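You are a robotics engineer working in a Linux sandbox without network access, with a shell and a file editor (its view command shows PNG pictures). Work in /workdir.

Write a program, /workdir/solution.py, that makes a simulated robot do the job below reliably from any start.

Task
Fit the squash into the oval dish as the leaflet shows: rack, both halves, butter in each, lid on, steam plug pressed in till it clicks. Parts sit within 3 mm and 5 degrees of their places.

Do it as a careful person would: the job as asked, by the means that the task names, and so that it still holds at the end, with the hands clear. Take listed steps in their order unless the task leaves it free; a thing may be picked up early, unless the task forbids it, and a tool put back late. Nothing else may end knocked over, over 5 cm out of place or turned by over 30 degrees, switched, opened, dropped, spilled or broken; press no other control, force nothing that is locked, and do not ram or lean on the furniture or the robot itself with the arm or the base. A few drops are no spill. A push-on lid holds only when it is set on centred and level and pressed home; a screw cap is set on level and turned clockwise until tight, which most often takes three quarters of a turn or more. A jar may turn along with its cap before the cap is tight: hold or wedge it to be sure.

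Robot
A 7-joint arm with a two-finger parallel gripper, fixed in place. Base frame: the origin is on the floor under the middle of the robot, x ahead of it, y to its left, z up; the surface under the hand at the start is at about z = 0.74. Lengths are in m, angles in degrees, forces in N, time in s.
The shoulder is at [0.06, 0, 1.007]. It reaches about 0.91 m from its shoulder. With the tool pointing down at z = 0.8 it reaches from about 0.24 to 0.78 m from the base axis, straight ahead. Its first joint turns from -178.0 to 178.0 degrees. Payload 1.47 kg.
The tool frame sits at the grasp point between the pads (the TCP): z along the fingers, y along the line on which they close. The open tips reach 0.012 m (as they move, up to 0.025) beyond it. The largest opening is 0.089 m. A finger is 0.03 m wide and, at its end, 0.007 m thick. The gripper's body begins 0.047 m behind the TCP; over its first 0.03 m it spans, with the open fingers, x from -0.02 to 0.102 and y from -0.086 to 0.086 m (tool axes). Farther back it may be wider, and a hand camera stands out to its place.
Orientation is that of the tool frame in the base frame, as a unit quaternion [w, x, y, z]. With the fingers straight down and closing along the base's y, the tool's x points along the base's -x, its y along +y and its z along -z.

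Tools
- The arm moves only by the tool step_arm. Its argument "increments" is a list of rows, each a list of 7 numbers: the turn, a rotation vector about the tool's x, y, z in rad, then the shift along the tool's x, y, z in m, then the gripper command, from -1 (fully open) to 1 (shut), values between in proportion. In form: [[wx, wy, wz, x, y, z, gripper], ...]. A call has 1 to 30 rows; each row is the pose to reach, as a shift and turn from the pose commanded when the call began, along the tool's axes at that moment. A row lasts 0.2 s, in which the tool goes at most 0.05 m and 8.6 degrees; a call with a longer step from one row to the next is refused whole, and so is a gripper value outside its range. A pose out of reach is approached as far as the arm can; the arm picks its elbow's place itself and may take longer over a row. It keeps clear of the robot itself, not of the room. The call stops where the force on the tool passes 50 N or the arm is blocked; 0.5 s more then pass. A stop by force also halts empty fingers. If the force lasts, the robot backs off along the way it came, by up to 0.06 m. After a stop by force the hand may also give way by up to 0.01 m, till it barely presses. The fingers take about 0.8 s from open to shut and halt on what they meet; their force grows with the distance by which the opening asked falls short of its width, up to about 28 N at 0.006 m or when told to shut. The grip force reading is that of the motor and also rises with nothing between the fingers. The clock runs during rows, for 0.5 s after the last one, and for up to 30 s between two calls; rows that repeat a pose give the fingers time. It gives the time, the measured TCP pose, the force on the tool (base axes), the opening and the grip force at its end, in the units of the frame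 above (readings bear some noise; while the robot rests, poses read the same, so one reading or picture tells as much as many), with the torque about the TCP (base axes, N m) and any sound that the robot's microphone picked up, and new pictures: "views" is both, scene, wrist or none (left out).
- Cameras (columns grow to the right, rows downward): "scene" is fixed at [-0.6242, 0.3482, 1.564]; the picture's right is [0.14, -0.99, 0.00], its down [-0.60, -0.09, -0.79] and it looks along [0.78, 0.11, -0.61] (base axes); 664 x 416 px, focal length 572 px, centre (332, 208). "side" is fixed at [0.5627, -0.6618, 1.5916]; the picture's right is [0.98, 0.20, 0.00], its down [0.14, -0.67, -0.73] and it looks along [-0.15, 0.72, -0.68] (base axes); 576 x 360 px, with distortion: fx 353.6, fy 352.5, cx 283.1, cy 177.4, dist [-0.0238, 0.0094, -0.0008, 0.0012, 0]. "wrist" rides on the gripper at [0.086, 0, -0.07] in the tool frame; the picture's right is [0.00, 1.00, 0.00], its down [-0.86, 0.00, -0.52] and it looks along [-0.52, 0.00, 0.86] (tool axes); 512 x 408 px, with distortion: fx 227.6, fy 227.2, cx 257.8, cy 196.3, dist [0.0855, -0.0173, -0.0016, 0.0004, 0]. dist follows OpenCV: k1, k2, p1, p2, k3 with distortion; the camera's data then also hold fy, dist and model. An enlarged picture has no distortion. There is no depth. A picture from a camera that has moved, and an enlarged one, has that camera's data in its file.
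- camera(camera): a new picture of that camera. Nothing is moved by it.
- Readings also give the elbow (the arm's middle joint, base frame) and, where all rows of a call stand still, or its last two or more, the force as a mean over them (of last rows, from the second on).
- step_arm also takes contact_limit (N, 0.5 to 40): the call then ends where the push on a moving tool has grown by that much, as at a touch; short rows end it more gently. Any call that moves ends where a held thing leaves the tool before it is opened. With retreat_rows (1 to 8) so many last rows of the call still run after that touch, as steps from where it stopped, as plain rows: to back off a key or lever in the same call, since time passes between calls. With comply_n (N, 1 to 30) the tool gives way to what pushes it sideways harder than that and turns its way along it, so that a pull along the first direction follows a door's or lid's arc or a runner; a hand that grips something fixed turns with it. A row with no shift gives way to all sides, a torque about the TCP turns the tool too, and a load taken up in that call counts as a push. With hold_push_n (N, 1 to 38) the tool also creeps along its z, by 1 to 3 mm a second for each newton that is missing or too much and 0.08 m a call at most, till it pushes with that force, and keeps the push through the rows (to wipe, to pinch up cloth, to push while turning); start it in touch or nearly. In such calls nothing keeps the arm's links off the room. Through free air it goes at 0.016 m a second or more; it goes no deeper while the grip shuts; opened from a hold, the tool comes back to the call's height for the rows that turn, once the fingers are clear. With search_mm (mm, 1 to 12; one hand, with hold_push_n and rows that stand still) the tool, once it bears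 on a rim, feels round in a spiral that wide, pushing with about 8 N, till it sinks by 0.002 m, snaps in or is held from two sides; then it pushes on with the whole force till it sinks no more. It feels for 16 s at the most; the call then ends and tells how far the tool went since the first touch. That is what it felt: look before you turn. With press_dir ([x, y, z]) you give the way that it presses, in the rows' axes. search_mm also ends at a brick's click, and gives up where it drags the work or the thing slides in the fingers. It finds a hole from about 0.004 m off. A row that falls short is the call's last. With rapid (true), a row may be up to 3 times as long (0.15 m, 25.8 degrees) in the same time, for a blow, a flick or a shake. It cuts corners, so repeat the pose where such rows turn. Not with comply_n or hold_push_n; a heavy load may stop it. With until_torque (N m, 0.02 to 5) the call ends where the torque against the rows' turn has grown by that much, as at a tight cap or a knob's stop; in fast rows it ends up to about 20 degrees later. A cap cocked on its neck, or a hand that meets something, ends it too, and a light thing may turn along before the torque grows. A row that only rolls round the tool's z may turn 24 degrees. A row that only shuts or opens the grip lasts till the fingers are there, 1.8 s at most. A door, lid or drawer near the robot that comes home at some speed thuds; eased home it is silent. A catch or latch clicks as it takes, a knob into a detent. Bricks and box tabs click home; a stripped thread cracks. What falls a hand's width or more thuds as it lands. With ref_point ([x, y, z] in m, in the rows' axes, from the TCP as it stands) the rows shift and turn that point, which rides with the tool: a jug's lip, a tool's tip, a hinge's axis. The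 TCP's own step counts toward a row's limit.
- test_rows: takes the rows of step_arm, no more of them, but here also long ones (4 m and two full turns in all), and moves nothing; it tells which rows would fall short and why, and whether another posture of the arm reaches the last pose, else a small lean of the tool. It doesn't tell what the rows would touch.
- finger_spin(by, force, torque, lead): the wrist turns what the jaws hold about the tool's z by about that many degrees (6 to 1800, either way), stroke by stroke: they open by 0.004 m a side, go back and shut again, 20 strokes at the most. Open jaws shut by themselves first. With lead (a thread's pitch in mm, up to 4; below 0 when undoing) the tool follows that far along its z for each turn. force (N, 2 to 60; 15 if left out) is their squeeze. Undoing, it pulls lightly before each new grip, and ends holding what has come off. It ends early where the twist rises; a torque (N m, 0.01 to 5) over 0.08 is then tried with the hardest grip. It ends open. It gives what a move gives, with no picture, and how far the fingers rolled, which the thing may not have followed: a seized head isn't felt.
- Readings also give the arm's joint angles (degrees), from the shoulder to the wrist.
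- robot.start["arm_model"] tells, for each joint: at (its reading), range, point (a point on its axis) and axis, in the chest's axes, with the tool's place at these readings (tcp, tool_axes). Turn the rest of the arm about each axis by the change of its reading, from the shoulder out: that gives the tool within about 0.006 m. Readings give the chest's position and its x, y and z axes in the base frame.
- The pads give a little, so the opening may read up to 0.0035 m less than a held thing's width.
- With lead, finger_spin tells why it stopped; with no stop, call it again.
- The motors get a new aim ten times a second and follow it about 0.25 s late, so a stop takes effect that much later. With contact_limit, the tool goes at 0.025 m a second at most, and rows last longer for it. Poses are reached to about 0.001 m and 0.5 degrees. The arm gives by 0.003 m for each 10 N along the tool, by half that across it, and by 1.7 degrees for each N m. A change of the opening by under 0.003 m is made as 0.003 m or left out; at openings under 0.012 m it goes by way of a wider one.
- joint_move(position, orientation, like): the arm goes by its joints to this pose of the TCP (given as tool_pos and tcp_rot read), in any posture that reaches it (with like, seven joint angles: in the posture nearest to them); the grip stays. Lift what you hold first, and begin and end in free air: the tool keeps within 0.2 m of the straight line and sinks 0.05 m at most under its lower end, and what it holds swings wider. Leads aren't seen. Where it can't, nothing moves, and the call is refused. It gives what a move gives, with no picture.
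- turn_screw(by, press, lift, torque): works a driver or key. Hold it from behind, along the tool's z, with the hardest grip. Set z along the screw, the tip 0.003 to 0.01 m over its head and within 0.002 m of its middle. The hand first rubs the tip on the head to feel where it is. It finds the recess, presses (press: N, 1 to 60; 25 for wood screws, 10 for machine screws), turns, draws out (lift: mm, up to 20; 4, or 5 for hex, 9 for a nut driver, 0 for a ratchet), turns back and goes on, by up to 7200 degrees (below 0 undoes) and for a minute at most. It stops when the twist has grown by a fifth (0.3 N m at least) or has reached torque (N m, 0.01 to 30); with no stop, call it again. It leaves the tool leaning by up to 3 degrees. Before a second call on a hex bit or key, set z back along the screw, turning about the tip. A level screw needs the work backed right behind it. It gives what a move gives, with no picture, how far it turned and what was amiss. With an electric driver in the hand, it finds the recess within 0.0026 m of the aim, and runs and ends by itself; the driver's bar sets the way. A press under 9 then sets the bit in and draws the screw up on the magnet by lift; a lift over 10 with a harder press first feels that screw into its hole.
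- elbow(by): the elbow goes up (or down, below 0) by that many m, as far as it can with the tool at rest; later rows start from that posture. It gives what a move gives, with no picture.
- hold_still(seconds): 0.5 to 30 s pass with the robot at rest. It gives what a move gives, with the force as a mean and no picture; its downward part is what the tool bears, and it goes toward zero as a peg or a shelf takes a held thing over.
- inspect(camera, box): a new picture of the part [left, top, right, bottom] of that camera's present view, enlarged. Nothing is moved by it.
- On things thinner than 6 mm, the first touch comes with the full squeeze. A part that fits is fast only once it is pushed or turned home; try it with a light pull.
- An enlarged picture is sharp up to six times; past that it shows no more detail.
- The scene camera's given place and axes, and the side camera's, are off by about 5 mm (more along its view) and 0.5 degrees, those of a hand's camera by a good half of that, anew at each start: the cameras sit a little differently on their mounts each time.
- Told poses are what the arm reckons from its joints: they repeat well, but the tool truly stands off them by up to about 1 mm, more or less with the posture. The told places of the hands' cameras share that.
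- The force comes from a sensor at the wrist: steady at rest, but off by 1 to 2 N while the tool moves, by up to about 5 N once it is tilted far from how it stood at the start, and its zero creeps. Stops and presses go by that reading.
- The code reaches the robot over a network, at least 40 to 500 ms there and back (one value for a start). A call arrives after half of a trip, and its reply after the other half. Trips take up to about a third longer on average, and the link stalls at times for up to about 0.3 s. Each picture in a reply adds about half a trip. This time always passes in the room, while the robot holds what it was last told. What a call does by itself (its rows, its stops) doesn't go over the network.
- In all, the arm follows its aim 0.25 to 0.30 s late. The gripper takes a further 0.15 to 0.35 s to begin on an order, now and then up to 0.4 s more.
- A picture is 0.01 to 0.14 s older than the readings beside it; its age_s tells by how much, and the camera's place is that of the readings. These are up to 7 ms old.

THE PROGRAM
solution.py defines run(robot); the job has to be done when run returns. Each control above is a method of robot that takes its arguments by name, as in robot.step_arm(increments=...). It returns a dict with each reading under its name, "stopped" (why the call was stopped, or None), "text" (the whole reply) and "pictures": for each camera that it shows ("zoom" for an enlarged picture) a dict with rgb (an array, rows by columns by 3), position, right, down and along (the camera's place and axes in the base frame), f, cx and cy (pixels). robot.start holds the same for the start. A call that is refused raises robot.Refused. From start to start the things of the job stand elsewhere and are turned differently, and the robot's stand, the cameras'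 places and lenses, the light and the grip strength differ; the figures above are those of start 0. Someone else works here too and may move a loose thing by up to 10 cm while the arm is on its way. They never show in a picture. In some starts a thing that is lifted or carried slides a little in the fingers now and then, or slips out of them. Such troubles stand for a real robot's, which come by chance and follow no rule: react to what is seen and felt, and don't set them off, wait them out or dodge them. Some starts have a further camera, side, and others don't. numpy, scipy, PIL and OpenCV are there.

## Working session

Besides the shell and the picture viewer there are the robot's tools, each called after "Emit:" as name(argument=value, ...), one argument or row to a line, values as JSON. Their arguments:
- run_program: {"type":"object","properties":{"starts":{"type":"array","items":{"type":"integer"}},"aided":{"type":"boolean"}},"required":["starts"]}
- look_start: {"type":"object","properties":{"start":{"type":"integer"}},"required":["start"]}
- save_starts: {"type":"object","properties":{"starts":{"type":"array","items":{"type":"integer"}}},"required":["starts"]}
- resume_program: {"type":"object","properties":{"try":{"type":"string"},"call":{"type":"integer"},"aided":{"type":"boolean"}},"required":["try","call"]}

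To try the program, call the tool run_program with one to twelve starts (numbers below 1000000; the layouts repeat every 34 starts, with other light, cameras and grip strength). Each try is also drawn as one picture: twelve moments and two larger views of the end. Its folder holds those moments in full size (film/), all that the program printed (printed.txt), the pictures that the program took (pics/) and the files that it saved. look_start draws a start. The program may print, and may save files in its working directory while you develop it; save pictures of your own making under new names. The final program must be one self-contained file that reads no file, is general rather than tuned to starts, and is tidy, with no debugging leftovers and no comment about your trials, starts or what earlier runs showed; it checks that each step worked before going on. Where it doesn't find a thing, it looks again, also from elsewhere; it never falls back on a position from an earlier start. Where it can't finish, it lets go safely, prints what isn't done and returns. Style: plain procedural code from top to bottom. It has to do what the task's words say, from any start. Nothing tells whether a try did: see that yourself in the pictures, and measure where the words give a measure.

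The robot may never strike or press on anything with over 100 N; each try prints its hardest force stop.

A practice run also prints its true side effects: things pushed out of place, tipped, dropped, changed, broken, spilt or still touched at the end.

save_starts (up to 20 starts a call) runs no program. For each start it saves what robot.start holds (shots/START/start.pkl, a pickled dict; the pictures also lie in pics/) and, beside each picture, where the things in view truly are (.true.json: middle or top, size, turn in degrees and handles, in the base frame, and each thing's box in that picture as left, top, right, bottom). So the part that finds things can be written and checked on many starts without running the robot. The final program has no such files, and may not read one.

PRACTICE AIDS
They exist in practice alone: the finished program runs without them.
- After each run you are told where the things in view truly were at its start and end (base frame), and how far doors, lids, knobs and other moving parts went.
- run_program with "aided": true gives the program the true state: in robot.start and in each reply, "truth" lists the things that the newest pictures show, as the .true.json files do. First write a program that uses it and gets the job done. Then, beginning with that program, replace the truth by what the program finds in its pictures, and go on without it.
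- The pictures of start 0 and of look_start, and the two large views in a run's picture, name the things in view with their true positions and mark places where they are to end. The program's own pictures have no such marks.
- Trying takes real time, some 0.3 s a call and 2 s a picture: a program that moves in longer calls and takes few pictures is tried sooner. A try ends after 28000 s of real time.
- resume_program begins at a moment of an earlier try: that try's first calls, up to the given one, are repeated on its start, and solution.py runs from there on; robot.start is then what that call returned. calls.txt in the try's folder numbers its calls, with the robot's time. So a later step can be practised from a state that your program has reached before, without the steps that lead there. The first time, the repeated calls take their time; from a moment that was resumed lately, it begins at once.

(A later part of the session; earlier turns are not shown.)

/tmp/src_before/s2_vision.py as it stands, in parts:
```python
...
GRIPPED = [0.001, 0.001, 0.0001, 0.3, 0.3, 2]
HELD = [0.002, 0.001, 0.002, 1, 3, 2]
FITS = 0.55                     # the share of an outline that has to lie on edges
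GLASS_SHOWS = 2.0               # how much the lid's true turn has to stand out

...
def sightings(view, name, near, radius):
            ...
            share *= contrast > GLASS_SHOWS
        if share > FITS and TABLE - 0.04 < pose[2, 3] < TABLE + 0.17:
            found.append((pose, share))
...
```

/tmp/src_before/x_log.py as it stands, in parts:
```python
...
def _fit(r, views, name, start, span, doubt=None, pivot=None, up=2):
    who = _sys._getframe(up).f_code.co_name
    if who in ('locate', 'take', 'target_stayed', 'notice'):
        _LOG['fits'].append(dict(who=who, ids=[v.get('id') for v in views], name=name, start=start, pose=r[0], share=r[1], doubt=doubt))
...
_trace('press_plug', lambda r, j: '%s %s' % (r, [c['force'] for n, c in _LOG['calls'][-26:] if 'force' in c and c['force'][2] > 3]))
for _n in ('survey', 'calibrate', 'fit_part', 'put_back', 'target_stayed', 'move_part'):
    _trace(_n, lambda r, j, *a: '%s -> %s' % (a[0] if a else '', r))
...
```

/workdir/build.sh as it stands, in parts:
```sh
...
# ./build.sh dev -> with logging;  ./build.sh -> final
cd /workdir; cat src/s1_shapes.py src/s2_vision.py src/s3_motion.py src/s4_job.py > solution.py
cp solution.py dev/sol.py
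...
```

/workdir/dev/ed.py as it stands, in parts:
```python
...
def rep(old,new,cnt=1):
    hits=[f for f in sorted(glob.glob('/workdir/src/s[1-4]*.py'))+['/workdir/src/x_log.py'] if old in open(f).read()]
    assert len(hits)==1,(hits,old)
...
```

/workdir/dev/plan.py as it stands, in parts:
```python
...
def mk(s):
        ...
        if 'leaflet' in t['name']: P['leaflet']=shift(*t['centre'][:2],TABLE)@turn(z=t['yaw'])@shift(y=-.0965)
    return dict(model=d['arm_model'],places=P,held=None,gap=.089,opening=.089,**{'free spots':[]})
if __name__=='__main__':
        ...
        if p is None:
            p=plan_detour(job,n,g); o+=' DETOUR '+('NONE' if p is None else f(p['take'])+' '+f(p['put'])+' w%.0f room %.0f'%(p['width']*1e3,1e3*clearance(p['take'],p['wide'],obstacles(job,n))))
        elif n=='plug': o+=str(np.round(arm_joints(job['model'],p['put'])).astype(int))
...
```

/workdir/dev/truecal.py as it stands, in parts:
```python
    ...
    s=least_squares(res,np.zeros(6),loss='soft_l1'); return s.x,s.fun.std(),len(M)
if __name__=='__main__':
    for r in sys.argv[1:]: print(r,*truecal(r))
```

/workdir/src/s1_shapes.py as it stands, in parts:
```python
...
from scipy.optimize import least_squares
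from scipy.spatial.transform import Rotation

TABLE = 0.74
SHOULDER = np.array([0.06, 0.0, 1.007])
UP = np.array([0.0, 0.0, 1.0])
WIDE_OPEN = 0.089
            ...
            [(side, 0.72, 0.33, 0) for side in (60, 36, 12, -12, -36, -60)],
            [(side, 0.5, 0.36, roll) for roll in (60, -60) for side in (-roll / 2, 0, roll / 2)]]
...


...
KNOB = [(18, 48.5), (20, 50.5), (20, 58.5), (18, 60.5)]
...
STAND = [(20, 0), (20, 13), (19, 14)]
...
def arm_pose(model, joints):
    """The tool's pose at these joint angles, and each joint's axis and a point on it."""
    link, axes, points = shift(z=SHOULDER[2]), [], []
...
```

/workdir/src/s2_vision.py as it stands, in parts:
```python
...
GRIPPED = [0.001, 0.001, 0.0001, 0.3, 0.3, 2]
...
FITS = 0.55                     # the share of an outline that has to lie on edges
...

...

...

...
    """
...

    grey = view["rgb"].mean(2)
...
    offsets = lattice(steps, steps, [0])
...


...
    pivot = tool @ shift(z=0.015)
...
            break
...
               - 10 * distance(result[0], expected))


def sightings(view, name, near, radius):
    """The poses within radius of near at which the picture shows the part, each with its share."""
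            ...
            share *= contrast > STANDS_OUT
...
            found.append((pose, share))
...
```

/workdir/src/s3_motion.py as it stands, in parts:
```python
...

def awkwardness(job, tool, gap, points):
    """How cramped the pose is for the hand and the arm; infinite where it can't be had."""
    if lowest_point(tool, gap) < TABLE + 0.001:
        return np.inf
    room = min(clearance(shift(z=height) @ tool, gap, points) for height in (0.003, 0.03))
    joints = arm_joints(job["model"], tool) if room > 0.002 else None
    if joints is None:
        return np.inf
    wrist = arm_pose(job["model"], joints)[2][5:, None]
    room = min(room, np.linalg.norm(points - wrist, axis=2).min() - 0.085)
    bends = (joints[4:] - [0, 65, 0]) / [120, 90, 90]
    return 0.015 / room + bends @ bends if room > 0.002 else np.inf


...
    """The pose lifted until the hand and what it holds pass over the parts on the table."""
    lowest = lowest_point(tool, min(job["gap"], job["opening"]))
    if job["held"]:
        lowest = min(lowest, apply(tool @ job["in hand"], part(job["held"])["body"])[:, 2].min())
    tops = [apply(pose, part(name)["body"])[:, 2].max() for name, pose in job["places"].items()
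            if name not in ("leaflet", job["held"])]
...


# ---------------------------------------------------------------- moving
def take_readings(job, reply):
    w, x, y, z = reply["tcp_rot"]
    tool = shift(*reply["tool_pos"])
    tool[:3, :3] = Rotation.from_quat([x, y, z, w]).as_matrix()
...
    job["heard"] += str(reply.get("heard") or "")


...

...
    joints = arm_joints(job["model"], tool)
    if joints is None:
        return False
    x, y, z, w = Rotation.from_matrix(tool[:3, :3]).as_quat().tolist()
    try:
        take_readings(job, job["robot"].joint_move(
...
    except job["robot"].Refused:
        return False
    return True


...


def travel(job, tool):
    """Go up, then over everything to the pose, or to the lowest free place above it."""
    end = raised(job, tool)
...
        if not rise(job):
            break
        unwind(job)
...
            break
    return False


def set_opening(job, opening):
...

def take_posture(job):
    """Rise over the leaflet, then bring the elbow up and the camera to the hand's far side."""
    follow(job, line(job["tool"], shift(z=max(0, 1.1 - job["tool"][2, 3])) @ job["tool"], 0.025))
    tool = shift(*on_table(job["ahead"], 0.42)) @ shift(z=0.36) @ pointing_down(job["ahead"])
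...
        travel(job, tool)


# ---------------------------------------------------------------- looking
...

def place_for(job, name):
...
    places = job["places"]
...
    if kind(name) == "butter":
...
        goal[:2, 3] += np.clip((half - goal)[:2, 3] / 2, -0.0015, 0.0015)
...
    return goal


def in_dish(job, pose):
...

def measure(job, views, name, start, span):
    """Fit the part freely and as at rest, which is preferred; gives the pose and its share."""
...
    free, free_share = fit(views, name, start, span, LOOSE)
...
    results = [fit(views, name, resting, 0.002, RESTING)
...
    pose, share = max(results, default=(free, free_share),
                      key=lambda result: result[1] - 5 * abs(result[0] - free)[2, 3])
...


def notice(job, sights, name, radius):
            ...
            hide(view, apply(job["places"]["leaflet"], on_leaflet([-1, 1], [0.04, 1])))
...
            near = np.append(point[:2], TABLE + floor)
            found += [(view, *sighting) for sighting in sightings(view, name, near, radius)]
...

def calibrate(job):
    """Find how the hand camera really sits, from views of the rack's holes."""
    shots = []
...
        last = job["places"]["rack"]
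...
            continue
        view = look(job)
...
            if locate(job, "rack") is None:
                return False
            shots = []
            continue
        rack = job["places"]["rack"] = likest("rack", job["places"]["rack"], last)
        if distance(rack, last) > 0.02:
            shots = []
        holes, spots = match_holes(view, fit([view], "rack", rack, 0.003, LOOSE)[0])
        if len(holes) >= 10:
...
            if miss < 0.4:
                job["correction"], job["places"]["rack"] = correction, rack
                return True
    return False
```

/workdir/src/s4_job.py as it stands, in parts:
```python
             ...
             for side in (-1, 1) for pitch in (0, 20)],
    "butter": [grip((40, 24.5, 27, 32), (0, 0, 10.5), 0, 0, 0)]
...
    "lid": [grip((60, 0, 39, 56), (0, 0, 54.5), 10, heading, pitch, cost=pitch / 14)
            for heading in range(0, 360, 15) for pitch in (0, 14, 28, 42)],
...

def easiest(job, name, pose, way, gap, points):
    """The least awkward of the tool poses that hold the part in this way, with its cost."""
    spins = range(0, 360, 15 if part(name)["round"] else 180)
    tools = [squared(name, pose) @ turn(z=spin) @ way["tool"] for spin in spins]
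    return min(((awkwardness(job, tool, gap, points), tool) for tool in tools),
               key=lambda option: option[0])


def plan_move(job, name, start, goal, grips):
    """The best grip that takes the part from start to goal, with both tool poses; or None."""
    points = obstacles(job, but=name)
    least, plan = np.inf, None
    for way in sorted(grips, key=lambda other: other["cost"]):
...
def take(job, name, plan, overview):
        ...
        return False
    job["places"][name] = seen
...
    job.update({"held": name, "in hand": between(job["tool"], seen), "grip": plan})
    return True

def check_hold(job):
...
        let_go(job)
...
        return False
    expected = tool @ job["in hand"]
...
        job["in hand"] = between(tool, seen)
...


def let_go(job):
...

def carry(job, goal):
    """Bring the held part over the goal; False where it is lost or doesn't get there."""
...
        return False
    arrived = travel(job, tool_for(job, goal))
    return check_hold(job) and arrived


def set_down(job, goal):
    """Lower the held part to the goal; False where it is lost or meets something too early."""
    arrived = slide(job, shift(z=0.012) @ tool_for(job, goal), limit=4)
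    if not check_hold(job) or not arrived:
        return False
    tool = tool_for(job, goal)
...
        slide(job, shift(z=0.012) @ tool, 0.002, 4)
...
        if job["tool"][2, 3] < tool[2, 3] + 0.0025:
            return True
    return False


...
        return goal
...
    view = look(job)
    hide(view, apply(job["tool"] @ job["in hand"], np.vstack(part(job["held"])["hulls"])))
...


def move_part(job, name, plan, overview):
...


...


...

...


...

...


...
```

```bash
cd /workdir && cp -r src /tmp/src_before && grep -c fit_hole src/s2_vision.py; cat > /tmp/e1.py <<'EOF'
import sys; sys.path.insert(0,'/workdir')
from dev.ed import *
rep("NECK = [(12, 35), (12, 48.5)]","NECK = [(12, 32.5), (12, 48.5)]\nBEVEL = [(6.25, 59.3), (7.4, 60.5)]")
rep("HELD = [0.002, 0.001, 0.002, 1, 3, 2]\n",'''HELD = {"rack": [0.001, 0.0005, 0.002, 0.5, 2, 1], "half": [0.001, 0.0005, 0.001, 4, 3, 2],
        "butter": [0.0007, 0.0005, 0.002, 0.5, 1, 1], "lid": [0.001, 0.0005, 0.002, 0.5, 1.5, 1],
        "plug": [0.0015, 0.0005, 0.0015, 0.5, 4, 1]}
''')
rep('''GLASS_SHOWS = 2.0               # how much the lid's true turn has to stand out''','''STANDS_OUT = 2.0                # how much the lid's true turn, or its hole, has to stand out''')
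import re,glob
for f in glob.glob('/workdir/src/s[1-4]*.py'):
    s=open(f).read(); open(f,'w').write(s.replace('GLASS_SHOWS','STANDS_OUT'))
rep('''def sightings(view, name, near, radius):''','''def fit_hole(view, lid):
    """Shift the lid until the bevel of its knob's hole lies on lines in the picture.

    Gives the pose and how much that shift stands out from the other shifts.
    """
    def ring(radius, height):
        points = apply(lid, lathe([(radius, height)]))
        return sample(grey, project(view, points + offsets[:, None])[0])

    grey = view["rgb"].mean(2)
    steps = np.linspace(-0.004, 0.004, 41)
    offsets = lattice(steps, steps, [0])
    score = sum(np.sqrt(abs(ring(r + 0.25, z) - ring(r - 0.25, z))).mean(1) for r, z in BEVEL)
    return shift(*offsets[score.argmax()]) @ lid, score.max() / (np.median(score) + 1e-9)


def fit_held(view, name, expected, tool):
    """Fit a held part, also as slid or swung in the fingers; gives the pose and its share."""
    pivot = tool @ shift(z=0.015)
    doubt = HELD[kind(name)]
    results = []
    for far in (0, 1, -1, 2, -2, 3.5, -3.5, 5, -5):
        for change in far * np.diag(doubt)[[0, 2, 3, 4] if far else [0]]:
            start = pivot @ nudged(shift(), change) @ between(pivot, expected)
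            results.append(fit([view], name, start, 0.003, doubt, pivot))
        if results[0][1] > 0.9:
            break
    return max(results, key=lambda result: result[1] - 0.005 * angle(result[0], expected)
               - 10 * distance(result[0], expected))


def sightings(view, name, near, radius):''')
rep("        if share > FITS and TABLE - 0.04 < pose[2, 3] < TABLE + 0.17:","        if share > FITS and TABLE - 0.04 < pose[2, 3] < near[2] + 0.06:")

# ---- motion
rep('''    job.update(tool=tool, gap=reply["finger_gap"], force=np.array(reply["force"]))
    job["heard"] += str(reply.get("heard") or "")
''','''    job.update(tool=tool, gap=reply["finger_gap"], force=np.array(reply["force"]),
               joints=reply["joint angles"])
    job["heard"] += str(reply.get("heard") or "")
''')
fn('travel','''
def move_joints(job, tool):
    """Go to the pose by the joints and end with the elbow up; False where the arm can't."""
    joints = arm_joints(job["model"], tool)
    if joints is None:
        return False
    x, y, z, w = Rotation.from_matrix(tool[:3, :3]).as_quat().tolist()
    try:
        take_readings(job, job["robot"].joint_move(
            position=tool[:3, 3].tolist(), orientation=[w, x, y, z], like=joints.tolist()))
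    except job["robot"].Refused:
        return False
    return True


def unwind(job):
    """Straight moves let the elbow drift aside; bring it back, well above the parts."""
    if abs(job["joints"][2]) > (45 if job["held"] else 20):
        above = raised(job, job["tool"], 0.06)
        if follow(job, line(job["tool"], above, 0.012)):
            move_joints(job, above)


def travel(job, tool):
    """Go up, then over everything to the pose, or to the lowest free place above it."""
    end = raised(job, tool)
    for _ in range(12):
        if not rise(job):
            break
        unwind(job)
        path = [raised(job, pose) for pose in line(job["tool"], end, 0.025)]
        if len(path) <= 14:
            return follow(job, path + [end])
        if not follow(job, path[:10]):
            break
    return False
''')
fn('raised','''
def raised(job, tool, room=0.016):
    """The pose lifted until the hand and what it holds pass over the parts on the table."""
    lowest = lowest_point(tool, min(job["gap"], job["opening"]))
    if job["held"]:
        lowest = min(lowest, apply(tool @ job["in hand"], part(job["held"])["body"])[:, 2].min())
    tops = [apply(pose, part(name)["body"])[:, 2].max() for name, pose in job["places"].items()
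            if name not in ("leaflet", job["held"])]
    return shift(z=max(0, max(tops + [TABLE + 0.074]) + room - lowest)) @ tool
''')
fn('take_posture','''
def take_posture(job):
    """Rise over the leaflet, then bring the elbow up and the camera to the hand's far side."""
    follow(job, line(job["tool"], shift(z=max(0, 1.1 - job["tool"][2, 3])) @ job["tool"], 0.025))
    tool = shift(*on_table(job["ahead"], 0.42)) @ shift(z=0.36) @ pointing_down(job["ahead"])
    if not move_joints(job, tool):
        travel(job, tool)
''')
fn('place_for','''
def place_for(job, name):
    """Where the part belongs; butter goes toward the middle of its half, the plug with the lid."""
    places = job["places"]
    goal = places["dish"] @ shift(*PLACES[name])
    if kind(name) == "butter":
        half = places.get(name.replace("butter", "half"), goal)
        goal[:2, 3] += np.clip((half - goal)[:2, 3] / 2, -0.0015, 0.0015)
    elif name == "plug":
        goal[:2, 3] = places.get("lid", goal)[:2, 3]
    return goal
''')
fn('measure','''
def measure(job, views, name, start, span):
    """Fit the part freely and as at rest, which is preferred; gives the pose and its share."""
    eye = views[0]["pose"]
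    free, free_share = fit(views, name, start, span, LOOSE)
    settled = rested(job, name, free, eye[:3, 3])
    results = [fit(views, name, resting, 0.002, RESTING)
               for resting in settled + rested(job, name, start, eye[:3, 3])]
    depth_doubt = 0.003 + 0.0008 * distance(eye, free) / part(name)["size"]
    results += [(resting, free_share - 0.15) for resting in settled
                if len(views) == 1 and distance(resting, free) < depth_doubt
                and angle(resting, free) < 3]
    pose, share = max(results, default=(free, free_share),
                      key=lambda result: result[1] - 5 * abs(result[0] - free)[2, 3])
    if share > free_share - 0.25:
        return pose, max(share, free_share)
    return free, free_share
''')
rep('''        for floor in {0, PLACES.get(name, (0, 0, 0))[2]}:
''','''        for floor in [0, PLACES[name][2]] if name in job["handled"] else [0]:
''')
fn('calibrate','''
def calibrate(job):
    """Find how the hand camera really sits, from views of the rack's holes."""
    shots = []
    for count, (aside, roll, lean, away) in enumerate(RACK_VIEWS * 3, 1):
        last = job["places"]["rack"]
        point = middle("rack", last)
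        if not go_to_see(job, point + aside * np.cross(UP, outward(point)), away, roll, lean):
            continue
        view = look(job)
        if not notice(job, [(view, point)], "rack", 0.13):
            if locate(job, "rack") is None:
                return False
            shots = []
            continue
        rack = job["places"]["rack"] = likest("rack", job["places"]["rack"], last)
        if distance(rack, last) > 0.02:
            shots = []
        holes, spots = match_holes(view, fit([view], "rack", rack, 0.003, LOOSE)[0])
        if len(holes) >= 10:
            shots = shots[1 - len(RACK_VIEWS):] + [(view, holes, spots)]
        if count >= len(RACK_VIEWS) and len(shots) >= 4:
            floor = TABLE + PLACES["rack"][2] * in_dish(job, rack)
            correction, rack, miss = fit_mount(shots, tipped_like(shift(*rack[:2, 3], floor), rack))
            if miss < 0.4:
                job["correction"], job["places"]["rack"] = correction, rack
                return True
    return False
''')
rep('''for side in (-roll / 2, 0, roll / 2)]]
''','''for side in (-roll / 2, 0, roll / 2)]]
# Views of the rack that calibrate the hand camera: shift aside, roll, lean and distance.
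RACK_VIEWS = [(0, 70, 5, 0.2), (0.08, 0, 25, 0.22), (0, 0, 45, 0.17), (-0.08, 0, 25, 0.22),
              (0, -70, 5, 0.2), (0, 0, 5, 0.26)]
''')

# ---- job
rep('''    "butter": [grip((40, 24.5, 27, 32), (0, 0, 10.5), 0, 0, 0)],
''','''    "butter": [grip((40, 24.5, 27, 32), (0, 0, 10.5), 0, 0, 0)]
    + [grip((33, 24.5, 27, 32), (aside, 0, 12), 0, 0, 0, cost=8) for aside in (0, -3, 3)],
''')
rep('''    job["places"][name] = seen
    job.update(''','''    job["places"][name] = seen
    job["handled"].add(name)
    job.update(''')
fn('check_hold','''
def check_hold(job):
    """Measure the part in the hand, since it may slide; False where it doesn't show there."""
    name, tool, way = job["held"], job["tool"], job["grip"]
    if job["gap"] < max(way["width"] - 0.006, way["shut"] + 0.0008):
        let_go(job)
        job["places"][name][2, 3] = TABLE
        return False
    expected = tool @ job["in hand"]
    seen, share = fit_held(look_at(job, name, expected), name, expected, tool)
    if share > FITS and (distance(seen, expected) > 0.0012 or angle(seen, expected) > 1.5):
        job["in hand"] = between(tool, seen)
    return share > FITS
''')
fn('carry','''
def carry(job, goal):
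    """Bring the held part over the goal; False where it is lost or doesn't get there."""
    risen = rise(job)
    if not check_hold(job) or not risen:
        return False
    arrived = travel(job, tool_for(job, goal))
    return check_hold(job) and arrived
''')
fn('set_down','''
def set_down(job, goal):
    """Lower the held part to the goal; False where it is lost or meets something too early."""
    arrived = slide(job, shift(z=0.012) @ tool_for(job, goal), limit=4)
    if not check_hold(job) or not arrived:
        return False
    tool = tool_for(job, goal)
    if distance(shift(z=0.012) @ tool, job["tool"]) > 0.001:
        slide(job, shift(z=0.012) @ tool, 0.002, 4)
    for limit in (2.5, 4):
        slide(job, shift(z=-0.001) @ tool, 0.001, limit)
        if job["tool"][2, 3] < tool[2, 3] + 0.0025:
            return True
    return False
''')
fn('target_stayed','''
def goal_as_seen(job, goal):
    """The goal after a last look at what the held part goes into; None where that has moved."""
    if not in_dish(job, goal):
        return goal
    if job["held"] == "plug":
        lid = job["places"]["lid"]
        seen, contrast = fit_hole(look_at(job, "lid", lid), lid)
        return seen @ between(lid, goal) if contrast > STANDS_OUT else None
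    dish = job["places"]["dish"]
    view = look(job)
    hide(view, apply(job["tool"] @ job["in hand"], np.vstack(part(job["held"])["hulls"])))
    seen, share = fit([view], "dish", dish, 0.003, RESTING)
    return goal if share > 0.35 and distance(seen, dish) < 0.005 else None
''')
fn('move_part','''
def move_part(job, name, plan, overview):
    """Take the part to the plan's goal; where that is blocked or gone, put it back."""
    if not take(job, name, plan, overview):
        return False
    goal = goal_as_seen(job, plan["goal"]) if carry(job, plan["goal"]) else None
    arrived = goal is not None and set_down(job, goal)
    if job["held"] and not arrived:
        put_back(job)
    if job["held"]:
        let_go(job)
    return arrived
''')
fn('put_back','''
def put_back(job):
    """Lower the held part until it touches, where it was taken from if the hand gets there."""
    job["grip"]["put"] = job["grip"]["take"]
    tool = tool_for(job, job["places"][job["held"]])
    if not travel(job, tool):
        tool = shift(z=tool[2, 3] - job["tool"][2, 3]) @ job["tool"]
    if slide(job, shift(z=0.012) @ tool, limit=4):
        slide(job, shift(z=-0.001) @ tool, 0.001, 2.5)
''')
fn('fit_part','''
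def fit_part(job, name, tolerance):
    """Bring the part to its place and see it there; False where that can't be done."""
    placings = 0
    overview = locate(job, name)
    for _ in range(ATTEMPTS):
        if overview is None or in_place(job, name, tolerance if placings < 2 else FAIR):
            break
        pose = job["places"][name]
        goal = shift(z=PLUG_DROP * (name == "plug")) @ place_for(job, name)
        direct = plan_move(job, name, pose, goal, GRIPS[kind(name)])
        plan = direct or plan_detour(job, name, goal)
        if plan is None:
            break
        if move_part(job, name, plan, overview) and direct:
            placings += 1
            job["places"][name] = likest(name, place_for(job, name), job["places"][name])
            if kind(name) in ("rack", "half", "lid") and not in_dish(job, pose):
                job["free spots"].insert(0, pose[:3, 3])
        overview = locate(job, name) if check_dish(job) else None
    return overview is not None and in_place(job, name, FAIR)
''')
fn('assemble','''
def assemble(job):
    """Do the steps in their order; gives what went wrong, or None."""
    take_posture(job)
    survey(job, ["dish", "rack", "half 1", "half 2", "leaflet",
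                 "butter 1", "butter 2", "lid", "plug", "stand"])
    for name in ("dish", "rack"):
        if name not in job["places"]:
            return f"the {name} was not found"
    if not calibrate(job):
        return "the hand camera could not be checked on the rack"
    if not check_dish(job):
        return "the dish was not found"
    for name in PLACES:
        if name == "lid":
            for earlier in job["done"][1:]:
                if not fit_part(job, earlier, FAIR):
                    job["done"].remove(earlier)
                    return f"{earlier} has left its place"
        if not fit_part(job, name, FAIR if name == "plug" else CLOSE):
            return f"{name} could not be brought to its place"
        job["done"].append(name)
        if name == "rack" and calibrate(job) and not check_dish(job):
            return "the dish was not found"
    for _ in range(3):
        has_clicked = press_plug(job)
        for name in ("lid", "plug"):
            if not fit_part(job, name, FAIR):
                job["done"].remove(name)
                return f"the {name} has left its place"
        if has_clicked:
            job["done"].append("click")
            return None
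    return "the plug did not click"
''')
rep('''"free spots": [], "held": None, "done": []}''','''"free spots": [], "held": None, "handled": set(), "done": []}''')
rep("'take', 'target_stayed', 'notice'","'take', 'goal_as_seen', 'notice'")
rep("'put_back', 'target_stayed', 'move_part'","'put_back', 'move_part'")
rep("_trace('fit_mount',","""_trace('fit_hole', lambda r, v, p: 'contrast %.1f moved %s %s' % (r[1], (r[0] - p)[:3, 3] * 1e3, _err('lid', r[0])))
_trace('goal_as_seen', lambda r, j, g: '-> False' if r is None else None)
_trace('move_joints', lambda r, j, t: ('FAILED %s' % _tl(t)) if not r else 'from %s' % [c['joint angles'] for n, c in _LOG['calls'] if 'joint angles' in c][-2])
_trace('fit_held', lambda r, v, n, e, t: 'share %.2f moved %.1f mm %.1f deg' % (r[1], distance(r[0], e) * 1e3, angle(r[0], e)))
_trace('fit_mount',""")
EOF
python3 /tmp/e1.py && ./build.sh dev
cat > dev/mock.py <<'EOF'
"""Kinematic mock: runs the whole job with perfect vision; reports joint margins and arm clearance."""
import sys; sys.path.insert(0,'/workdir')
from dev.plan import *
import dev.sol as S
class Refused(Exception): pass
class Mock:
    Refused=Refused
    def __init__(s,k,seed=None):
        d=load(k)[0]; s.m=d['arm_model']; s.j=np.array(s.m['at']); s.gap=.089; s.P=mk(k)['places']; s.held=None; s.notes=[]; s.t=0; s.jm=0
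        s.start=dict(d,**s.reply()); s.margin=np.full(7,999.); s.room=(9,''); s.arm=9; s.job=None
    def T(s): return arm_pose(s.m,s.j)[0]
    def reply(s,**k):
        T=s.T(); x,y,z,w=Rotation.from_matrix(T[:3,:3]).as_quat()
        return {'tool_pos':T[:3,3],'tcp_rot':[w,x,y,z],'finger_gap':s.gap,'force':[0,0,0],'joint angles':list(s.j),'stopped':None,'heard':'snap',**k}
    def check(s,lim):
        lo,hi=np.transpose(s.m['range']); s.margin=np.minimum(s.margin,np.minimum(s.j-lo,hi-s.j))
        T,_,p=arm_pose(s.m,s.j); L=apply(s.P['leaflet'],part('leaflet')['body'])
        c=clearance(T,s.gap,L)
        if s.job and s.job['held']:
            B=apply(T@s.job['in hand'],part(s.job['held'])['body'][::4]); c=min(c,np.linalg.norm(B[:,None]-L[::2],axis=2).min())
        if c<s.room[0]: s.room=(c,s.job and (s.job['held'],len(s.job['done'])))
        A=np.vstack([np.linspace(p[3],p[5],6),np.linspace(p[5],p[6],3)]); s.arm=min(s.arm,np.linalg.norm(A[:,None]-L,axis=2).min())
    def step_arm(s,increments,views=None,**lim):
        T0=s.T(); lo,hi=np.transpose(s.m['range']); prev=np.zeros(7)
        assert len(increments)<=30
        for r in np.array(increments):
            assert np.linalg.norm((r-prev)[3:6])<=.05,('long',r,prev)
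            assert angle(turn(*np.degrees(r[:3])),turn(*np.degrees(prev[:3])))<=8.6,('turn',r,prev)
            prev=r; tool=T0@shift(*r[3:6])@turn(*np.degrees(r[:3])); s.t+=.2
            for _ in range(6):
                now,axes,points=arm_pose(s.m,s.j)
                miss=np.append(tool[:3,3]-now[:3,3],0.3*now[:3,:3]@np.radians(turn_vector(between(now,tool))))
                if np.linalg.norm(miss)<1e-4: break
                rates=np.hstack([np.cross(axes,now[:3,3]-points),0.3*axes]).T
                s.j=np.clip(s.j+np.degrees(rates.T@np.linalg.solve(rates@rates.T+1e-5*np.eye(6),miss)),lo,hi)
            s.gap=max((1-r[6])/2*.089,s.width if getattr(s,'width',None) else 0); s.check(lim)
            if np.linalg.norm(miss)>.003:
                s.notes.append('SHORT %s %s %s'%(np.round(s.j).astype(int),s.job['held'],len(s.job['done']))); break
        s.t+=.7; return s.reply()
    def joint_move(s,position,orientation,like):
        w,x,y,z=orientation; T=shift(*position); T[:3,:3]=Rotation.from_quat([x,y,z,w]).as_matrix()
        if 180-tilt(T)>60: s.notes.append('jm lean %.0f'%(180-tilt(T))); raise Refused()
        if abs(s.j[2])>70: s.notes.append('jm from %.0f %s'%(s.j[2],s.job and s.job['held']))
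        s.j=np.array(like); s.jm+=1; d=between(s.T(),T); g=s.gap
        s.step_arm([[*np.radians(turn_vector(d)),*d[:3,3],0]]); s.gap=g; return s.reply()
def patch(R):
    def look(job,at=None):
        R.job=job; return dict(pose=job['tool']@job['camera'])
    S.look=look; S.hide=lambda *a:None
    def notice(job,sights,name,radius): job['places'][name]=R.P[name].copy(); return True
    S.notice=notice; S.fit_leaflet=lambda *a:R.P['leaflet']
    S.measure=lambda job,v,n,*a:(R.P[n].copy() if not part(n)['round'] else tipped_like(R.P[n],a[0]),1)
    S.fit=lambda v,n,st,*a:(st,1); S.fit_glass=lambda v,p,s:(p,5); S.fit_hole=lambda v,p:(p,5)
    S.match_holes=lambda *a:([0]*20,0); S.fit_mount=lambda sh,r:(shift(),r,.1)
    def take(job,name,plan,o):
        R.width=plan['width']; return O['take'](job,name,plan,o)
    def let_go(job):
        n=job['held']; P=job['tool']@job['in hand']
        if n=='plug': P[2,3]=TABLE+(.128 if in_dish(job,P) else .011)
        if not in_dish(job,P): R.notes.append('laid '+n)
        R.P[n]=P; R.width=0; O['let_go'](job)
    S.take=take; S.let_go=let_go
O=dict(take=S.take,let_go=S.let_go)
if __name__=='__main__':
    import io,contextlib
    for k in range(int(sys.argv[1]),int(sys.argv[2])):
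        R=Mock(k); patch(R); b=io.StringIO()
        with contextlib.redirect_stdout(b):
            try: S.run(R)
            except AssertionError as e: print('ASSERT',e)
        print(k,b.getvalue().strip()[:70 if 'Done' not in b.getvalue() else 4],'t%.0f jm%d'%(R.t,R.jm),R.margin.astype(int),'room %.0f %s arm %.0f'%(R.room[0]*1e3,R.room[1],R.arm*1e3),R.notes[:6],flush=True)
EOF
export OMP_NUM_THREADS=1; (python3 -m dev.mock 0 17 > /tmp/a.txt 2>&1 & python3 -m dev.mock 17 34 > /tmp/b.txt 2>&1; wait); cat /tmp/a.txt /tmp/b.txt | tr -s ' '
```

```text
0
1367 solution.py
0 Done t343 jm10 [ 86 68 127 10 113 44 16] room 74 ('rack', 0) arm 194 ['jm lean 82']
Traceback (most recent call last):
 File "/workdir/dev/mock.py", line 69, in <module>
 try: S.run(R)
 ~~~~~^^^
 File "/workdir/dev/sol.py", line 1280, in run
 trouble = assemble(job)
 File "/workdir/dev/sol.py", line 1237, in assemble
 take_posture(job)
 ~~~~~~~~~~~~^^^^^
 File "/workdir/dev/sol.py", line 783, in take_posture
 follow(job, line(job["tool"], shift(z=max(0, 1.1 - job["tool"][2, 3])) @ job["tool"], 0.025))
 ~~~~~~^^^^^^^^^^^^^^^^^^^^^^^^^^^^^^^^^^^^^^^^^^^^^^^^^^^^^^^^^^^^^^^^^^^^^^^^^^^^^^^^^^^^^^^
 File "/workdir/dev/sol.py", line 708, in follow
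 reply = job["robot"].step_arm(increments=np.array(rows).tolist(), views="none", **limits)
 File "/workdir/dev/mock.py", line 36, in step_arm
 s.gap=max((1-r[6])/2*.089,s.width if getattr(s,'width',None) else 0); s.check(lim)
 ~~~~~~~^^^^^
 File "/workdir/dev/mock.py", line 17, in check
 T,_,p=arm_pose(s.m,s.j); L=apply(s.P['leaflet'],part('leaflet')['body'])
 ~~~^^^^^^^^^^^
KeyError: 'leaflet'
Traceback (most recent call last):
 File "/workdir/dev/mock.py", line 69, in <module>
 try: S.run(R)
 ~~~~~^^^
 File "/workdir/dev/sol.py", line 1280, in run
 trouble = assemble(job)
 File "/workdir/dev/sol.py", line 1237, in assemble
 take_posture(job)
 ~~~~~~~~~~~~^^^^^
 File "/workdir/dev/sol.py", line 783, in take_posture
 follow(job, line(job["tool"], shift(z=max(0, 1.1 - job["tool"][2, 3])) @ job["tool"], 0.025))
 ~~~~~~^^^^^^^^^^^^^^^^^^^^^^^^^^^^^^^^^^^^^^^^^^^^^^^^^^^^^^^^^^^^^^^^^^^^^^^^^^^^^^^^^^^^^^^
 File "/workdir/dev/sol.py", line 708, in follow
 reply = job["robot"].step_arm(increments=np.array(rows).tolist(), views="none", **limits)
 File "/workdir/dev/mock.py", line 36, in step_arm
 s.gap=max((1-r[6])/2*.089,s.width if getattr(s,'width',None) else 0); s.check(lim)
 ~~~~~~~^^^^^
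 File "/workdir/dev/mock.py", line 17, in check
 T,_,p=arm_pose(s.m,s.j); L=apply(s.P['leaflet'],part('leaflet')['body'])
 ~~~^^^^^^^^^^^
KeyError: 'leaflet'
```

```bash
cd /workdir && export OMP_NUM_THREADS=1 && cat > /tmp/t7.py <<'EOF'
import sys; sys.path.insert(0,'/workdir')
from dev.lg import *
for k in range(34):
    d=load(k)[0]; P=mk(k)['places']; sc=camera_pose(d['pictures']['scene']); m=sc[:3,3]+sc[:3,2]*(TABLE-sc[2,3])/sc[2,2]; a=bearing(m)
    f=lambda p:apply(turn(z=-a),p-SHOULDER)[:2]*1e3
    print(k,'%.0f'%a,f(P['dish'][:3,3]),(f(P['leaflet'][:3,3]),round(turn_vector(P['leaflet'])[2]-a+90)) if 'leaflet' in P else '',end=' ; ')
EOF
python3 /tmp/t7.py | tr -s ' ' | sed 's/array//g'
```

```text
0 53 [425.3 -27.1] (([ 579.4, -194.7]), 2) ; 1 34 [556. 50.7] ; 2 47 [510. -2.3] (([748.5, 27.3]), -5) ; 3 47 [629. -20.9] ; 4 51 [485.3 -14. ] (([707.8, -55.2]), -10) ; 5 42 [594.1 -75.2] ; 6 25 [484.4 45.2] ; 7 40 [576.7 36.6] ; 8 41 [538.8 50.4] ; 9 50 [613.6 25.2] ; 10 54 [444.1 -34.3] ; 11 31 [538.7 17.4] ; 12 35 [555.9 48.4] ; 13 48 [575. -62.2] ; 14 37 [535.2 0.5] ; 15 40 [452.2 -82.6] ; 16 36 [533.3 42.2] ; 17 44 [536. 4.1] ; 18 44 [650.4 12.5] ; 19 35 [466.4 58.3] (([719.2, 134.2]), 9) ; 20 59 [614.9 -53. ] ; 21 53 [428.4 -46.8] ; 22 52 [535.4 -35.8] ; 23 47 [497.8 -45.7] ; 24 34 [484.7 12.5] ; 25 40 [544.4 -29.8] ; 26 51 [461.1 28. ] ; 27 47 [526.1 -46.6] ; 28 44 [543.7 41.3] ; 29 43 [427.4 -5.9] ; 30 29 [544.8 94.8] ; 31 53 [520. 1.9] ; 32 58 [487.2 -86.7] ; 33 32 [435.6 131.3] ; 
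```

```bash
cd /workdir && export OMP_NUM_THREADS=1 && cat > /tmp/t8.py <<'EOF'
import sys; sys.path.insert(0,'/workdir')
from dev.lg import *
out={}
for k in range(40):
    d=load(k)[0]; P=mk(k)['places']; sc=camera_pose(d['pictures']['scene']); m=sc[:3,3]+sc[:3,2]*(TABLE-sc[2,3])/sc[2,2]; a=bearing(m)
    t=P.pop('leaflet',None)
    L=fit_leaflet([make_view(d['pictures']['scene'],shift())],P,a); out[k]=L if t is None else t
    r=between(P['dish'],L)
    if k<34: print(k,np.round(r[:2,3]*1e3),round(turn_vector(r)[2]),'' if t is None else 'T%s %.0f'%(np.round(between(P['dish'],t)[:2,3]*1e3),turn_vector(between(P['dish'],t))[2]),end=' ; ')
pickle.dump(out,open('dev/leaf.pkl','wb'))
EOF
python3 /tmp/t8.py | tr -s ' '
```

```text
0 [132. 173.] -5 T[160. 163.] 5 ; 1 [214. -74.] -94 ; 2 [236. -17.] -107 T[239. -21.] -107 ; 3 [-187. 112.] 101 ; 4 [217. 43.] -72 T[217. 63.] -73 ; 5 [204. -29.] -80 ; 6 [ 17. -236.] -176 ; 7 [202. -74.] -90 ; 8 [249. -76.] -87 ; 9 [ 188. -117.] -91 ; 10 [ -37. -286.] 173 ; 11 [ 11. 247.] 3 ; 12 [-183. 156.] 81 ; 13 [ 32. 164.] -1 ; 14 [-221. 51.] 85 ; 15 [-100. 310.] -5 ; 16 [-455. -182.] 90 ; 17 [253. 110.] -103 ; 18 [180. -57.] -91 ; 19 [264. 495.] 2 T[-41. 261.] 1 ; 20 [-173. 73.] 76 ; 21 [ 42. 228.] -12 ; 22 [-73. 255.] 10 ; 23 [ 129. -409.] -179 ; 24 [-196. -191.] 100 ; 25 [-114. 189.] 0 ; 26 [122. 221.] -4 ; 27 [ 28. 255.] 1 ; 28 [ 9. 241.] -3 ; 29 [-66. 222.] 0 ; 30 [103. 253.] 3 ; 31 [163. 194.] 9 ; 32 [ 66. 185.] -16 ; 33 [151. 269.] 2 ; 
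```

```bash
cd /workdir && export OMP_NUM_THREADS=1 && python3 - <<'EOF'
s=open('dev/plan.py').read()
s=s.replace("    return dict(model=d['arm_model']","    P.setdefault('leaflet',pickle.load(open('/workdir/dev/leaf.pkl','rb'))[s])\n    return dict(model=d['arm_model']")
open('dev/plan.py','w').write(s)
EOF
cat > dev/mock.sh <<'EOF'
export OMP_NUM_THREADS=1; cd /workdir
(python3 -m dev.mock 0 17 $1 > /tmp/a.txt 2>&1 & python3 -m dev.mock 17 34 $1 > /tmp/b.txt 2>&1; wait); cat /tmp/a.txt /tmp/b.txt | tr -s ' ' | cut -c1-260
EOF
time sh dev/mock.sh
```

```text
0 Done t343 jm10 [ 86 68 127 10 113 44 16] room 74 ('rack', 0) arm 194 ['jm lean 82']
Traceback (most recent call last):
 File "/workdir/dev/mock.py", line 69, in <module>
 try: S.run(R)
 ~~~~~^^^
 File "/workdir/dev/sol.py", line 1280, in run
 trouble = assemble(job)
 File "/workdir/dev/sol.py", line 1238, in assemble
 survey(job, ["dish", "rack", "half 1", "half 2", "leaflet",
 ~~~~~~^^^^^^^^^^^^^^^^^^^^^^^^^^^^^^^^^^^^^^^^^^^^^^^^^^^^^
 File "/workdir/dev/sol.py", line 908, in survey
 notice(job, sights, name, 0.33)
 ~~~~~~^^^^^^^^^^^^^^^^^^^^^^^^^
 File "/workdir/dev/mock.py", line 50, in notice
 def notice(job,sights,name,radius): job['places'][name]=R.P[name].copy(); return True
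 ~~~^^^^^^
KeyError: 'stand'
Traceback (most recent call last):
 File "/workdir/dev/mock.py", line 69, in <module>
 try: S.run(R)
 ~~~~~^^^
 File "/workdir/dev/sol.py", line 1280, in run
 trouble = assemble(job)
 File "/workdir/dev/sol.py", line 1238, in assemble
 survey(job, ["dish", "rack", "half 1", "half 2", "leaflet",
 ~~~~~~^^^^^^^^^^^^^^^^^^^^^^^^^^^^^^^^^^^^^^^^^^^^^^^^^^^^^
 File "/workdir/dev/sol.py", line 908, in survey
 notice(job, sights, name, 0.33)
 ~~~~~~^^^^^^^^^^^^^^^^^^^^^^^^^
 File "/workdir/dev/mock.py", line 50, in notice
 def notice(job,sights,name,radius): job['places'][name]=R.P[name].copy(); return True
 ~~~^^^^^^
KeyError: 'stand'
real	0m4.779s
user	0m4.815s
sys	0m0.244s
```

```bash
cd /workdir && sed -i "s/def notice(job,sights,name,radius): job\['places'\]\[name\]=R.P\[name\].copy(); return True/def notice(job,sights,name,radius): job['places'].update({name:R.P[name].copy()} if name in R.P else {}); return True/" dev/mock.py && time sh dev/mock.sh
```

```text
0 Done t343 jm10 [ 86 68 127 10 113 44 16] room 74 ('rack', 0) arm 194 ['jm lean 82']
1 Done t338 jm7 [ 85 49 100 19 125 62 35] room 71 (None, 6) arm 188 ['jm from 75 None', 'jm lean 82']
2 Done t338 jm7 [ 91 45 139 15 134 53 31] room 45 (None, 2) arm 183 ['jm lean 82']
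3 Done t343 jm6 [ 84 45 132 19 121 69 58] room 38 ('rack', 0) arm 213 ['jm lean 82']
4 Done t340 jm9 [ 62 67 108 11 115 58 24] room 103 ('rack', 0) arm 238 []
5 Done t388 jm9 [ 96 43 127 32 112 61 31] room 72 ('rack', 0) arm 240 ['laid plug']
6 Done t360 jm7 [ 89 52 119 11 135 53 28] room 64 ('lid', 5) arm 227 ['jm lean 82']
7 Done t375 jm6 [ 83 41 130 21 126 64 58] room 34 (None, 6) arm 173 ['laid plug', 'jm lean 82']
8 Done t397 jm9 [ 53 53 94 21 117 58 29] room 89 ('half 2', 2) arm 252 ['jm from 72 None', 'jm from -81 None', 'laid plug']
9 Done t332 jm6 [ 87 44 149 10 105 62 40] room 66 ('rack', 0) arm 235 []
10 Done t360 jm10 [ 62 50 131 9 132 70 22] room 62 ('half 2', 2) arm 204 ['jm lean 82']
11 Not done: plug, click (plug could not be brought to its place). t495 jm10 [ 80 26 111 0 118 48 40] room 42 (None, 6) arm 171 ['SHORT [36 58 -9 38 15 88 61] None 6', 'SHORT [36 58 -8 38 14 87 62] None 6', 'SHORT [35 59 -6 36 12 88 62] None 6', 'SHORT [32 68 
12 Done t385 jm7 [ 87 53 139 16 125 63 38] room 26 (None, 6) arm 152 ['laid plug', 'jm lean 82']
13 Not done: plug, click (plug could not be brought to its place). t270 jm5 [ 95 58 142 28 152 64 35] room 81 ('half 2', 2) arm 225 []
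14 Done t389 jm6 [97 44 82 20 55 34 44] room 82 ('rack', 0) arm 206 ['jm from 93 None', 'SHORT [ 30 2 14 155 14 -14 -11] None 1', 'laid plug', 'jm lean 82']
15 Done t344 jm7 [103 60 139 11 130 68 37] room 65 (None, 6) arm 184 ['jm lean 82']
16 Done t382 jm7 [ 62 47 103 14 130 59 47] room 294 ('lid', 5) arm 434 ['laid plug', 'jm lean 82']
17 Not done: plug, click (plug could not be brought to its place). t447 jm6 [ 88 30 125 0 138 48 39] room 63 ('lid', 5) arm 199 ['SHORT [80 65 -2 28 2 87 20] lid 5', 'laid plug', 'SHORT [ 21 87 35 -3 16 129 -87] plug 6', 'SHORT [ 31 88 5 -3 -11 101 -48] plug 6
18 Done t372 jm4 [ 99 39 135 25 121 71 52] room 57 ('rack', 0) arm 227 ['laid plug', 'jm lean 82']
19 Done t343 jm9 [ 98 61 146 8 128 57 35] room 51 (None, 6) arm 178 []
20 Done t347 jm6 [ 91 43 130 13 124 68 38] room 62 ('rack', 0) arm 209 ['jm lean 82']
21 Done t328 jm5 [ 92 62 142 15 125 67 28] room 26 ('half 2', 2) arm 165 []
22 Done t381 jm7 [ 95 50 126 26 54 70 36] room 51 (None, 6) arm 186 ['SHORT [ 17 6 24 136 -120 -5 111] None 1', 'laid plug', 'jm lean 82']
23 Done t383 jm7 [ 90 43 139 9 136 46 35] room 275 ('lid', 5) arm 385 ['laid plug', 'jm lean 82']
24 Done t400 jm11 [ 91 58 143 9 132 58 25] room 39 ('lid', 5) arm 216 ['laid plug', 'jm lean 82']
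25 Done t344 jm7 [ 58 41 88 13 130 56 25] room 61 ('half 2', 2) arm 194 ['jm from -87 None', 'jm lean 82']
26 Done t396 jm7 [ 88 60 141 12 125 68 36] room 20 (None, 6) arm 138 ['laid plug', 'jm lean 82']
27 Done t382 jm6 [ 93 52 117 19 0 60 0] room 51 ('half 2', 2) arm 227 ['SHORT [ -10 1 51 139 -175 5 175] None 1', 'laid plug', 'jm lean 82']
28 Done t386 jm7 [ 47 47 88 21 129 60 43] room 55 ('rack', 0) arm 195 ['jm from -86 None', 'laid plug', 'jm lean 82']
29 Done t330 jm6 [ 79 73 113 10 129 68 22] room 29 (None, 6) arm 150 ['jm lean 82']
30 Done t425 jm9 [ 21 24 49 0 121 62 43] room 35 (None, 6) arm 159 ['jm from -120 None', 'SHORT [ 76 69 1 19 -1 91 -10] lid 5', 'SHORT [ 73 88 1 -3 -1 109 -6] lid 5', 'SHORT [ 73 64 0 24 0 105 -6] lid 5', 'SHORT [ 76 72 0 14 0 94 -10] lid 5', 'laid lid']
31 Done t382 jm8 [ 86 50 100 17 34 58 42] room 39 ('lid', 5) arm 212 ['laid plug', 'jm lean 82']
32 Done t396 jm9 [ 65 51 122 12 130 58 33] room 76 ('half 2', 2) arm 231 ['laid plug', 'jm lean 82']
33 Done t405 jm11 [ 74 25 148 0 122 67 29] room 84 (None, 6) arm 210 ['laid plug', 'SHORT [90 93 0 -3 0 99 0] None 6', 'SHORT [90 93 0 -3 0 99 0] None 6', 'SHORT [90 65 0 24 0 99 0] plug 6']
real	1m24.242s
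user	2m43.392s
sys	0m1.440s
```

```bash
cd /workdir && export OMP_NUM_THREADS=1 && cat > /tmp/e2.py <<'EOF'
import sys; sys.path.insert(0,'/workdir')
from dev.ed import *
fn('lowest_point','''
def hand_points(tool, gap):
    """Points along the long edges of the hand's boxes."""
    points = np.vstack([lattice(*box.T[:2], np.linspace(*box.T[2], 2 + int(np.ptp(box.T[2]) / 0.04)))
                        for box in hand_boxes(gap)])
    return apply(tool, np.vstack([points, points * [1, -1, 1]]))
''')
fn('awkwardness','''
def awkwardness(job, tool, gap, points):
    """How cramped the pose is for the hand and the arm; infinite where it can't be had."""
    if hand_points(tool, gap)[:, 2].min() < TABLE + 0.001:
        return np.inf
    room = min(clearance(shift(z=height) @ tool, gap, points) for height in (0.003, 0.03))
    joints = arm_joints(job["model"], tool) if room > 0.002 else None
    if joints is None:
        return np.inf
    wrist = arm_pose(job["model"], joints)[2][5:, None]
    room = min(room, np.linalg.norm(points - wrist, axis=2).min() - 0.085)
    bends = np.append((joints[4:] - [0, 65, 0]) / [120, 90, 90], 25 / max(joints[5], 8))
    return 0.015 / room + bends @ bends if room > 0.002 else np.inf
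''')
fn('raised','''
def raised(job, tool, room=0.016):
    """The pose lifted until the hand and its load pass over the dish and anything higher nearby."""
    own = hand_points(tool, min(job["gap"], job["opening"]))
    if job["held"]:
        own = np.vstack([own, apply(tool @ job["in hand"], part(job["held"])["body"])])
    lift = max(0, RIM + room - own[:, 2].min())
    high = obstacles(job, but=("leaflet", job["held"]))
    high = high[high[:, 2] > RIM + 0.003]
    if len(high):
        aside = np.maximum(cdist(own[:, :2], high[:, :2]) - 0.035, 0)
        lift = max(lift, (high[:, 2] - aside + room - own[:, 2:]).max())
    return shift(z=lift) @ tool
''')
fn('obstacles','''
def obstacles(job, but=()):
    """Points on all the things whose places are known."""
    return np.vstack([UP * TABLE] + [apply(pose, part(name)["body"])
                                     for name, pose in job["places"].items() if name not in but])
''')
rep('points = obstacles(job, but=name)','points = obstacles(job, but=[name])')
rep('obstacles(job, but="plug")','obstacles(job, but=["plug"])')
rep('TABLE = 0.74\n','TABLE = 0.74\nRIM = TABLE + 0.074\n')
rep('from scipy.spatial.transform','from scipy.spatial.distance import cdist\nfrom scipy.spatial.transform')
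fn('unwind','''
def unwind(job):
    """Straight moves let the elbow and the wrist drift; bring them back, well above the parts."""
    above = raised(job, job["tool"], 0.06)
    joints = arm_joints(job["model"], above)
    if joints is None or tilt(above, -UP) > 50:
        return
    if abs(job["joints"] - joints)[::2].max() > (60 if job["held"] else 30):
        follow(job, line(job["tool"], above, 0.012))
        if not move_joints(job, above) and not job["held"]:
            take_posture(job)
''')
fn('take_posture','''
def take_posture(job):
    """Rise over the leaflet, then bring the elbow up and the camera to the hand's far side."""
    follow(job, line(job["tool"], shift(z=max(0, 1.1 - job["tool"][2, 3])) @ job["tool"], 0.025))
    tool = shift(*on_table(job["ahead"], 0.42)) @ shift(z=0.36) @ pointing_down(job["ahead"])
    if not move_joints(job, tool):
        follow(job, line(job["tool"], tool, 0.025))
''')
fn('easiest','''
def easiest(job, name, pose, way, gap, points):
    """The least awkward tool pose that holds the part in this way and can lift it, with its cost."""
    spins = range(0, 360, 15 if part(name)["round"] else 180)
    tools = [squared(name, pose) @ turn(z=spin) @ way["tool"] for spin in spins]
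    options = [(awkwardness(job, tool, gap, points), tool) for tool in tools]
    holding = {**job, "held": name, "in hand": np.linalg.inv(way["tool"]), "gap": way["width"]}
    for cost, tool in sorted(options, key=lambda option: option[0]):
        if cost < np.inf and arm_joints(job["model"], raised(holding, tool)) is not None:
            return cost, tool
    return np.inf, tools[0]
''')
EOF
python3 /tmp/e2.py && ./build.sh dev && sed -i 's/obstacles(job,n)/obstacles(job,[n])/' dev/plan.py && time sh dev/mock.sh
python3 - <<'EOF'
from dev.lg import *
for k in (11,13):
    P=mk(k)['places']; a=bearing(P['plug'][:3,3]); F=shift(*P['plug'][:3,3])@turn(z=a)
    print(k,np.linalg.norm((P['plug'][:3,3]-SHOULDER)[:2]),'axis',between(F,P['plug'])[:3,2]*10,[(n,between(F,P[n])[:3,3]*1e3,round(turn_vector(between(F,P[n]))[2])) for n in ('dish','leaflet')])
EOF
```

```text
1383 solution.py
0 Done t330 jm6 [ 86 68 124 10 115 49 17] room 74 ('rack', 0) arm 194 []
1 Done t331 jm5 [ 79 52 122 19 133 77 35] room 71 (None, 6) arm 188 []
2 Done t328 jm6 [ 82 46 137 20 138 54 31] room 45 (None, 2) arm 183 []
3 Done t331 jm4 [ 78 41 122 19 138 89 62] room 38 ('rack', 0) arm 213 []
4 Done t326 jm5 [ 50 67 95 12 116 63 21] room 103 ('rack', 0) arm 238 ['jm from -71 plug']
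5 Done t381 jm6 [101 36 117 35 131 74 31] room 72 ('rack', 0) arm 222 ['laid plug']
6 Done t376 jm3 [ 71 54 110 14 117 52 30] room 64 ('lid', 5) arm 186 ['laid plug']
7 Done t358 jm4 [ 80 38 123 21 139 72 61] room 34 (None, 6) arm 173 ['laid plug']
8 Done t378 jm6 [ 65 50 101 26 124 68 29] room 89 ('half 2', 2) arm 252 ['jm from 72 None', 'laid plug']
9 Done t321 jm3 [ 87 44 136 10 116 67 41] room 66 ('rack', 0) arm 235 []
10 Done t349 jm6 [ 52 56 120 19 132 78 22] room 62 ('half 2', 2) arm 204 []
11 Done t379 jm6 [ 89 41 108 21 116 63 39] room 46 (None, 6) arm 185 ['laid plug']
12 Done t369 jm6 [ 69 41 114 16 138 79 38] room 26 (None, 6) arm 152 ['laid plug']
13 Not done: plug, click (plug could not be brought to its place). t268 jm3 [107 61 137 32 144 88 35] room 81 ('half 2', 2) arm 225 []
14 Done t368 jm4 [93 45 82 20 55 34 44] room 82 ('rack', 0) arm 206 ['jm from 93 None', 'laid plug']
15 Done t338 jm6 [110 58 126 15 126 79 44] room 65 (None, 6) arm 184 []
16 Done t366 jm6 [105 42 112 15 141 69 47] room 294 ('lid', 5) arm 434 ['laid plug']
17 Done t361 jm5 [ 88 49 127 22 129 72 39] room 63 ('lid', 5) arm 199 ['laid plug']
18 Not done: butter 1, butter 2, lid, plug, click (butter 1 could not be t174 jm4 [ 97 60 138 39 141 93 52] room 57 ('rack', 0) arm 258 []
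19 Done t325 jm4 [112 58 130 21 138 76 44] room 51 (None, 6) arm 178 []
20 Done t336 jm5 [ 85 38 128 13 139 77 38] room 62 ('rack', 0) arm 209 []
21 Done t324 jm5 [ 90 62 139 19 126 69 28] room 26 ('half 2', 2) arm 165 []
22 Done t362 jm4 [ 95 43 114 26 138 78 36] room 51 (None, 6) arm 186 ['laid plug']
23 Done t365 jm3 [ 87 43 136 10 137 48 35] room 275 ('lid', 5) arm 385 ['laid plug']
24 Done t373 jm4 [ 91 57 135 9 123 66 25] room 39 ('lid', 5) arm 216 ['laid plug']
25 Done t331 jm4 [100 41 136 13 139 59 25] room 73 ('half 2', 2) arm 194 []
26 Done t377 jm4 [ 92 59 116 22 121 90 47] room 20 (None, 6) arm 138 ['laid plug']
27 Done t368 jm5 [ 98 52 126 19 135 67 28] room 51 ('half 2', 2) arm 227 ['laid plug']
28 Done t361 jm2 [ 93 48 140 36 128 61 43] room 55 ('rack', 0) arm 195 ['laid plug']
29 Done t327 jm6 [ 77 72 113 11 131 77 22] room 29 (None, 6) arm 150 []
30 Done t368 jm4 [ 99 56 130 35 122 72 43] room 37 (None, 6) arm 182 ['laid plug']
31 Done t373 jm6 [ 87 46 81 20 116 65 51] room 39 ('lid', 5) arm 212 ['jm from 94 None', 'laid plug']
32 Done t374 jm4 [ 82 54 136 16 136 67 33] room 76 ('half 2', 2) arm 218 ['laid plug']
33 Done t371 jm7 [ 74 57 119 22 127 85 32] room 70 (None, 6) arm 209 ['laid plug']
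11 0.6905406440641279 axis [ 3.7 -9.3  0. ] [('dish', array([-152.6,  -33.5,  -11. ]), -85), ('leaflet', array([ 94.7, -22.9, -11. ]), -82)]
13 0.7059075421077357 axis [8.2 5.7 0. ] [('dish', array([-127.9,  -21.1,  -11. ]), -89), ('leaflet', array([ 36.7, -51.2, -11. ]), -90)]
real	1m56.688s
user	3m31.546s
sys	0m1.370s
```

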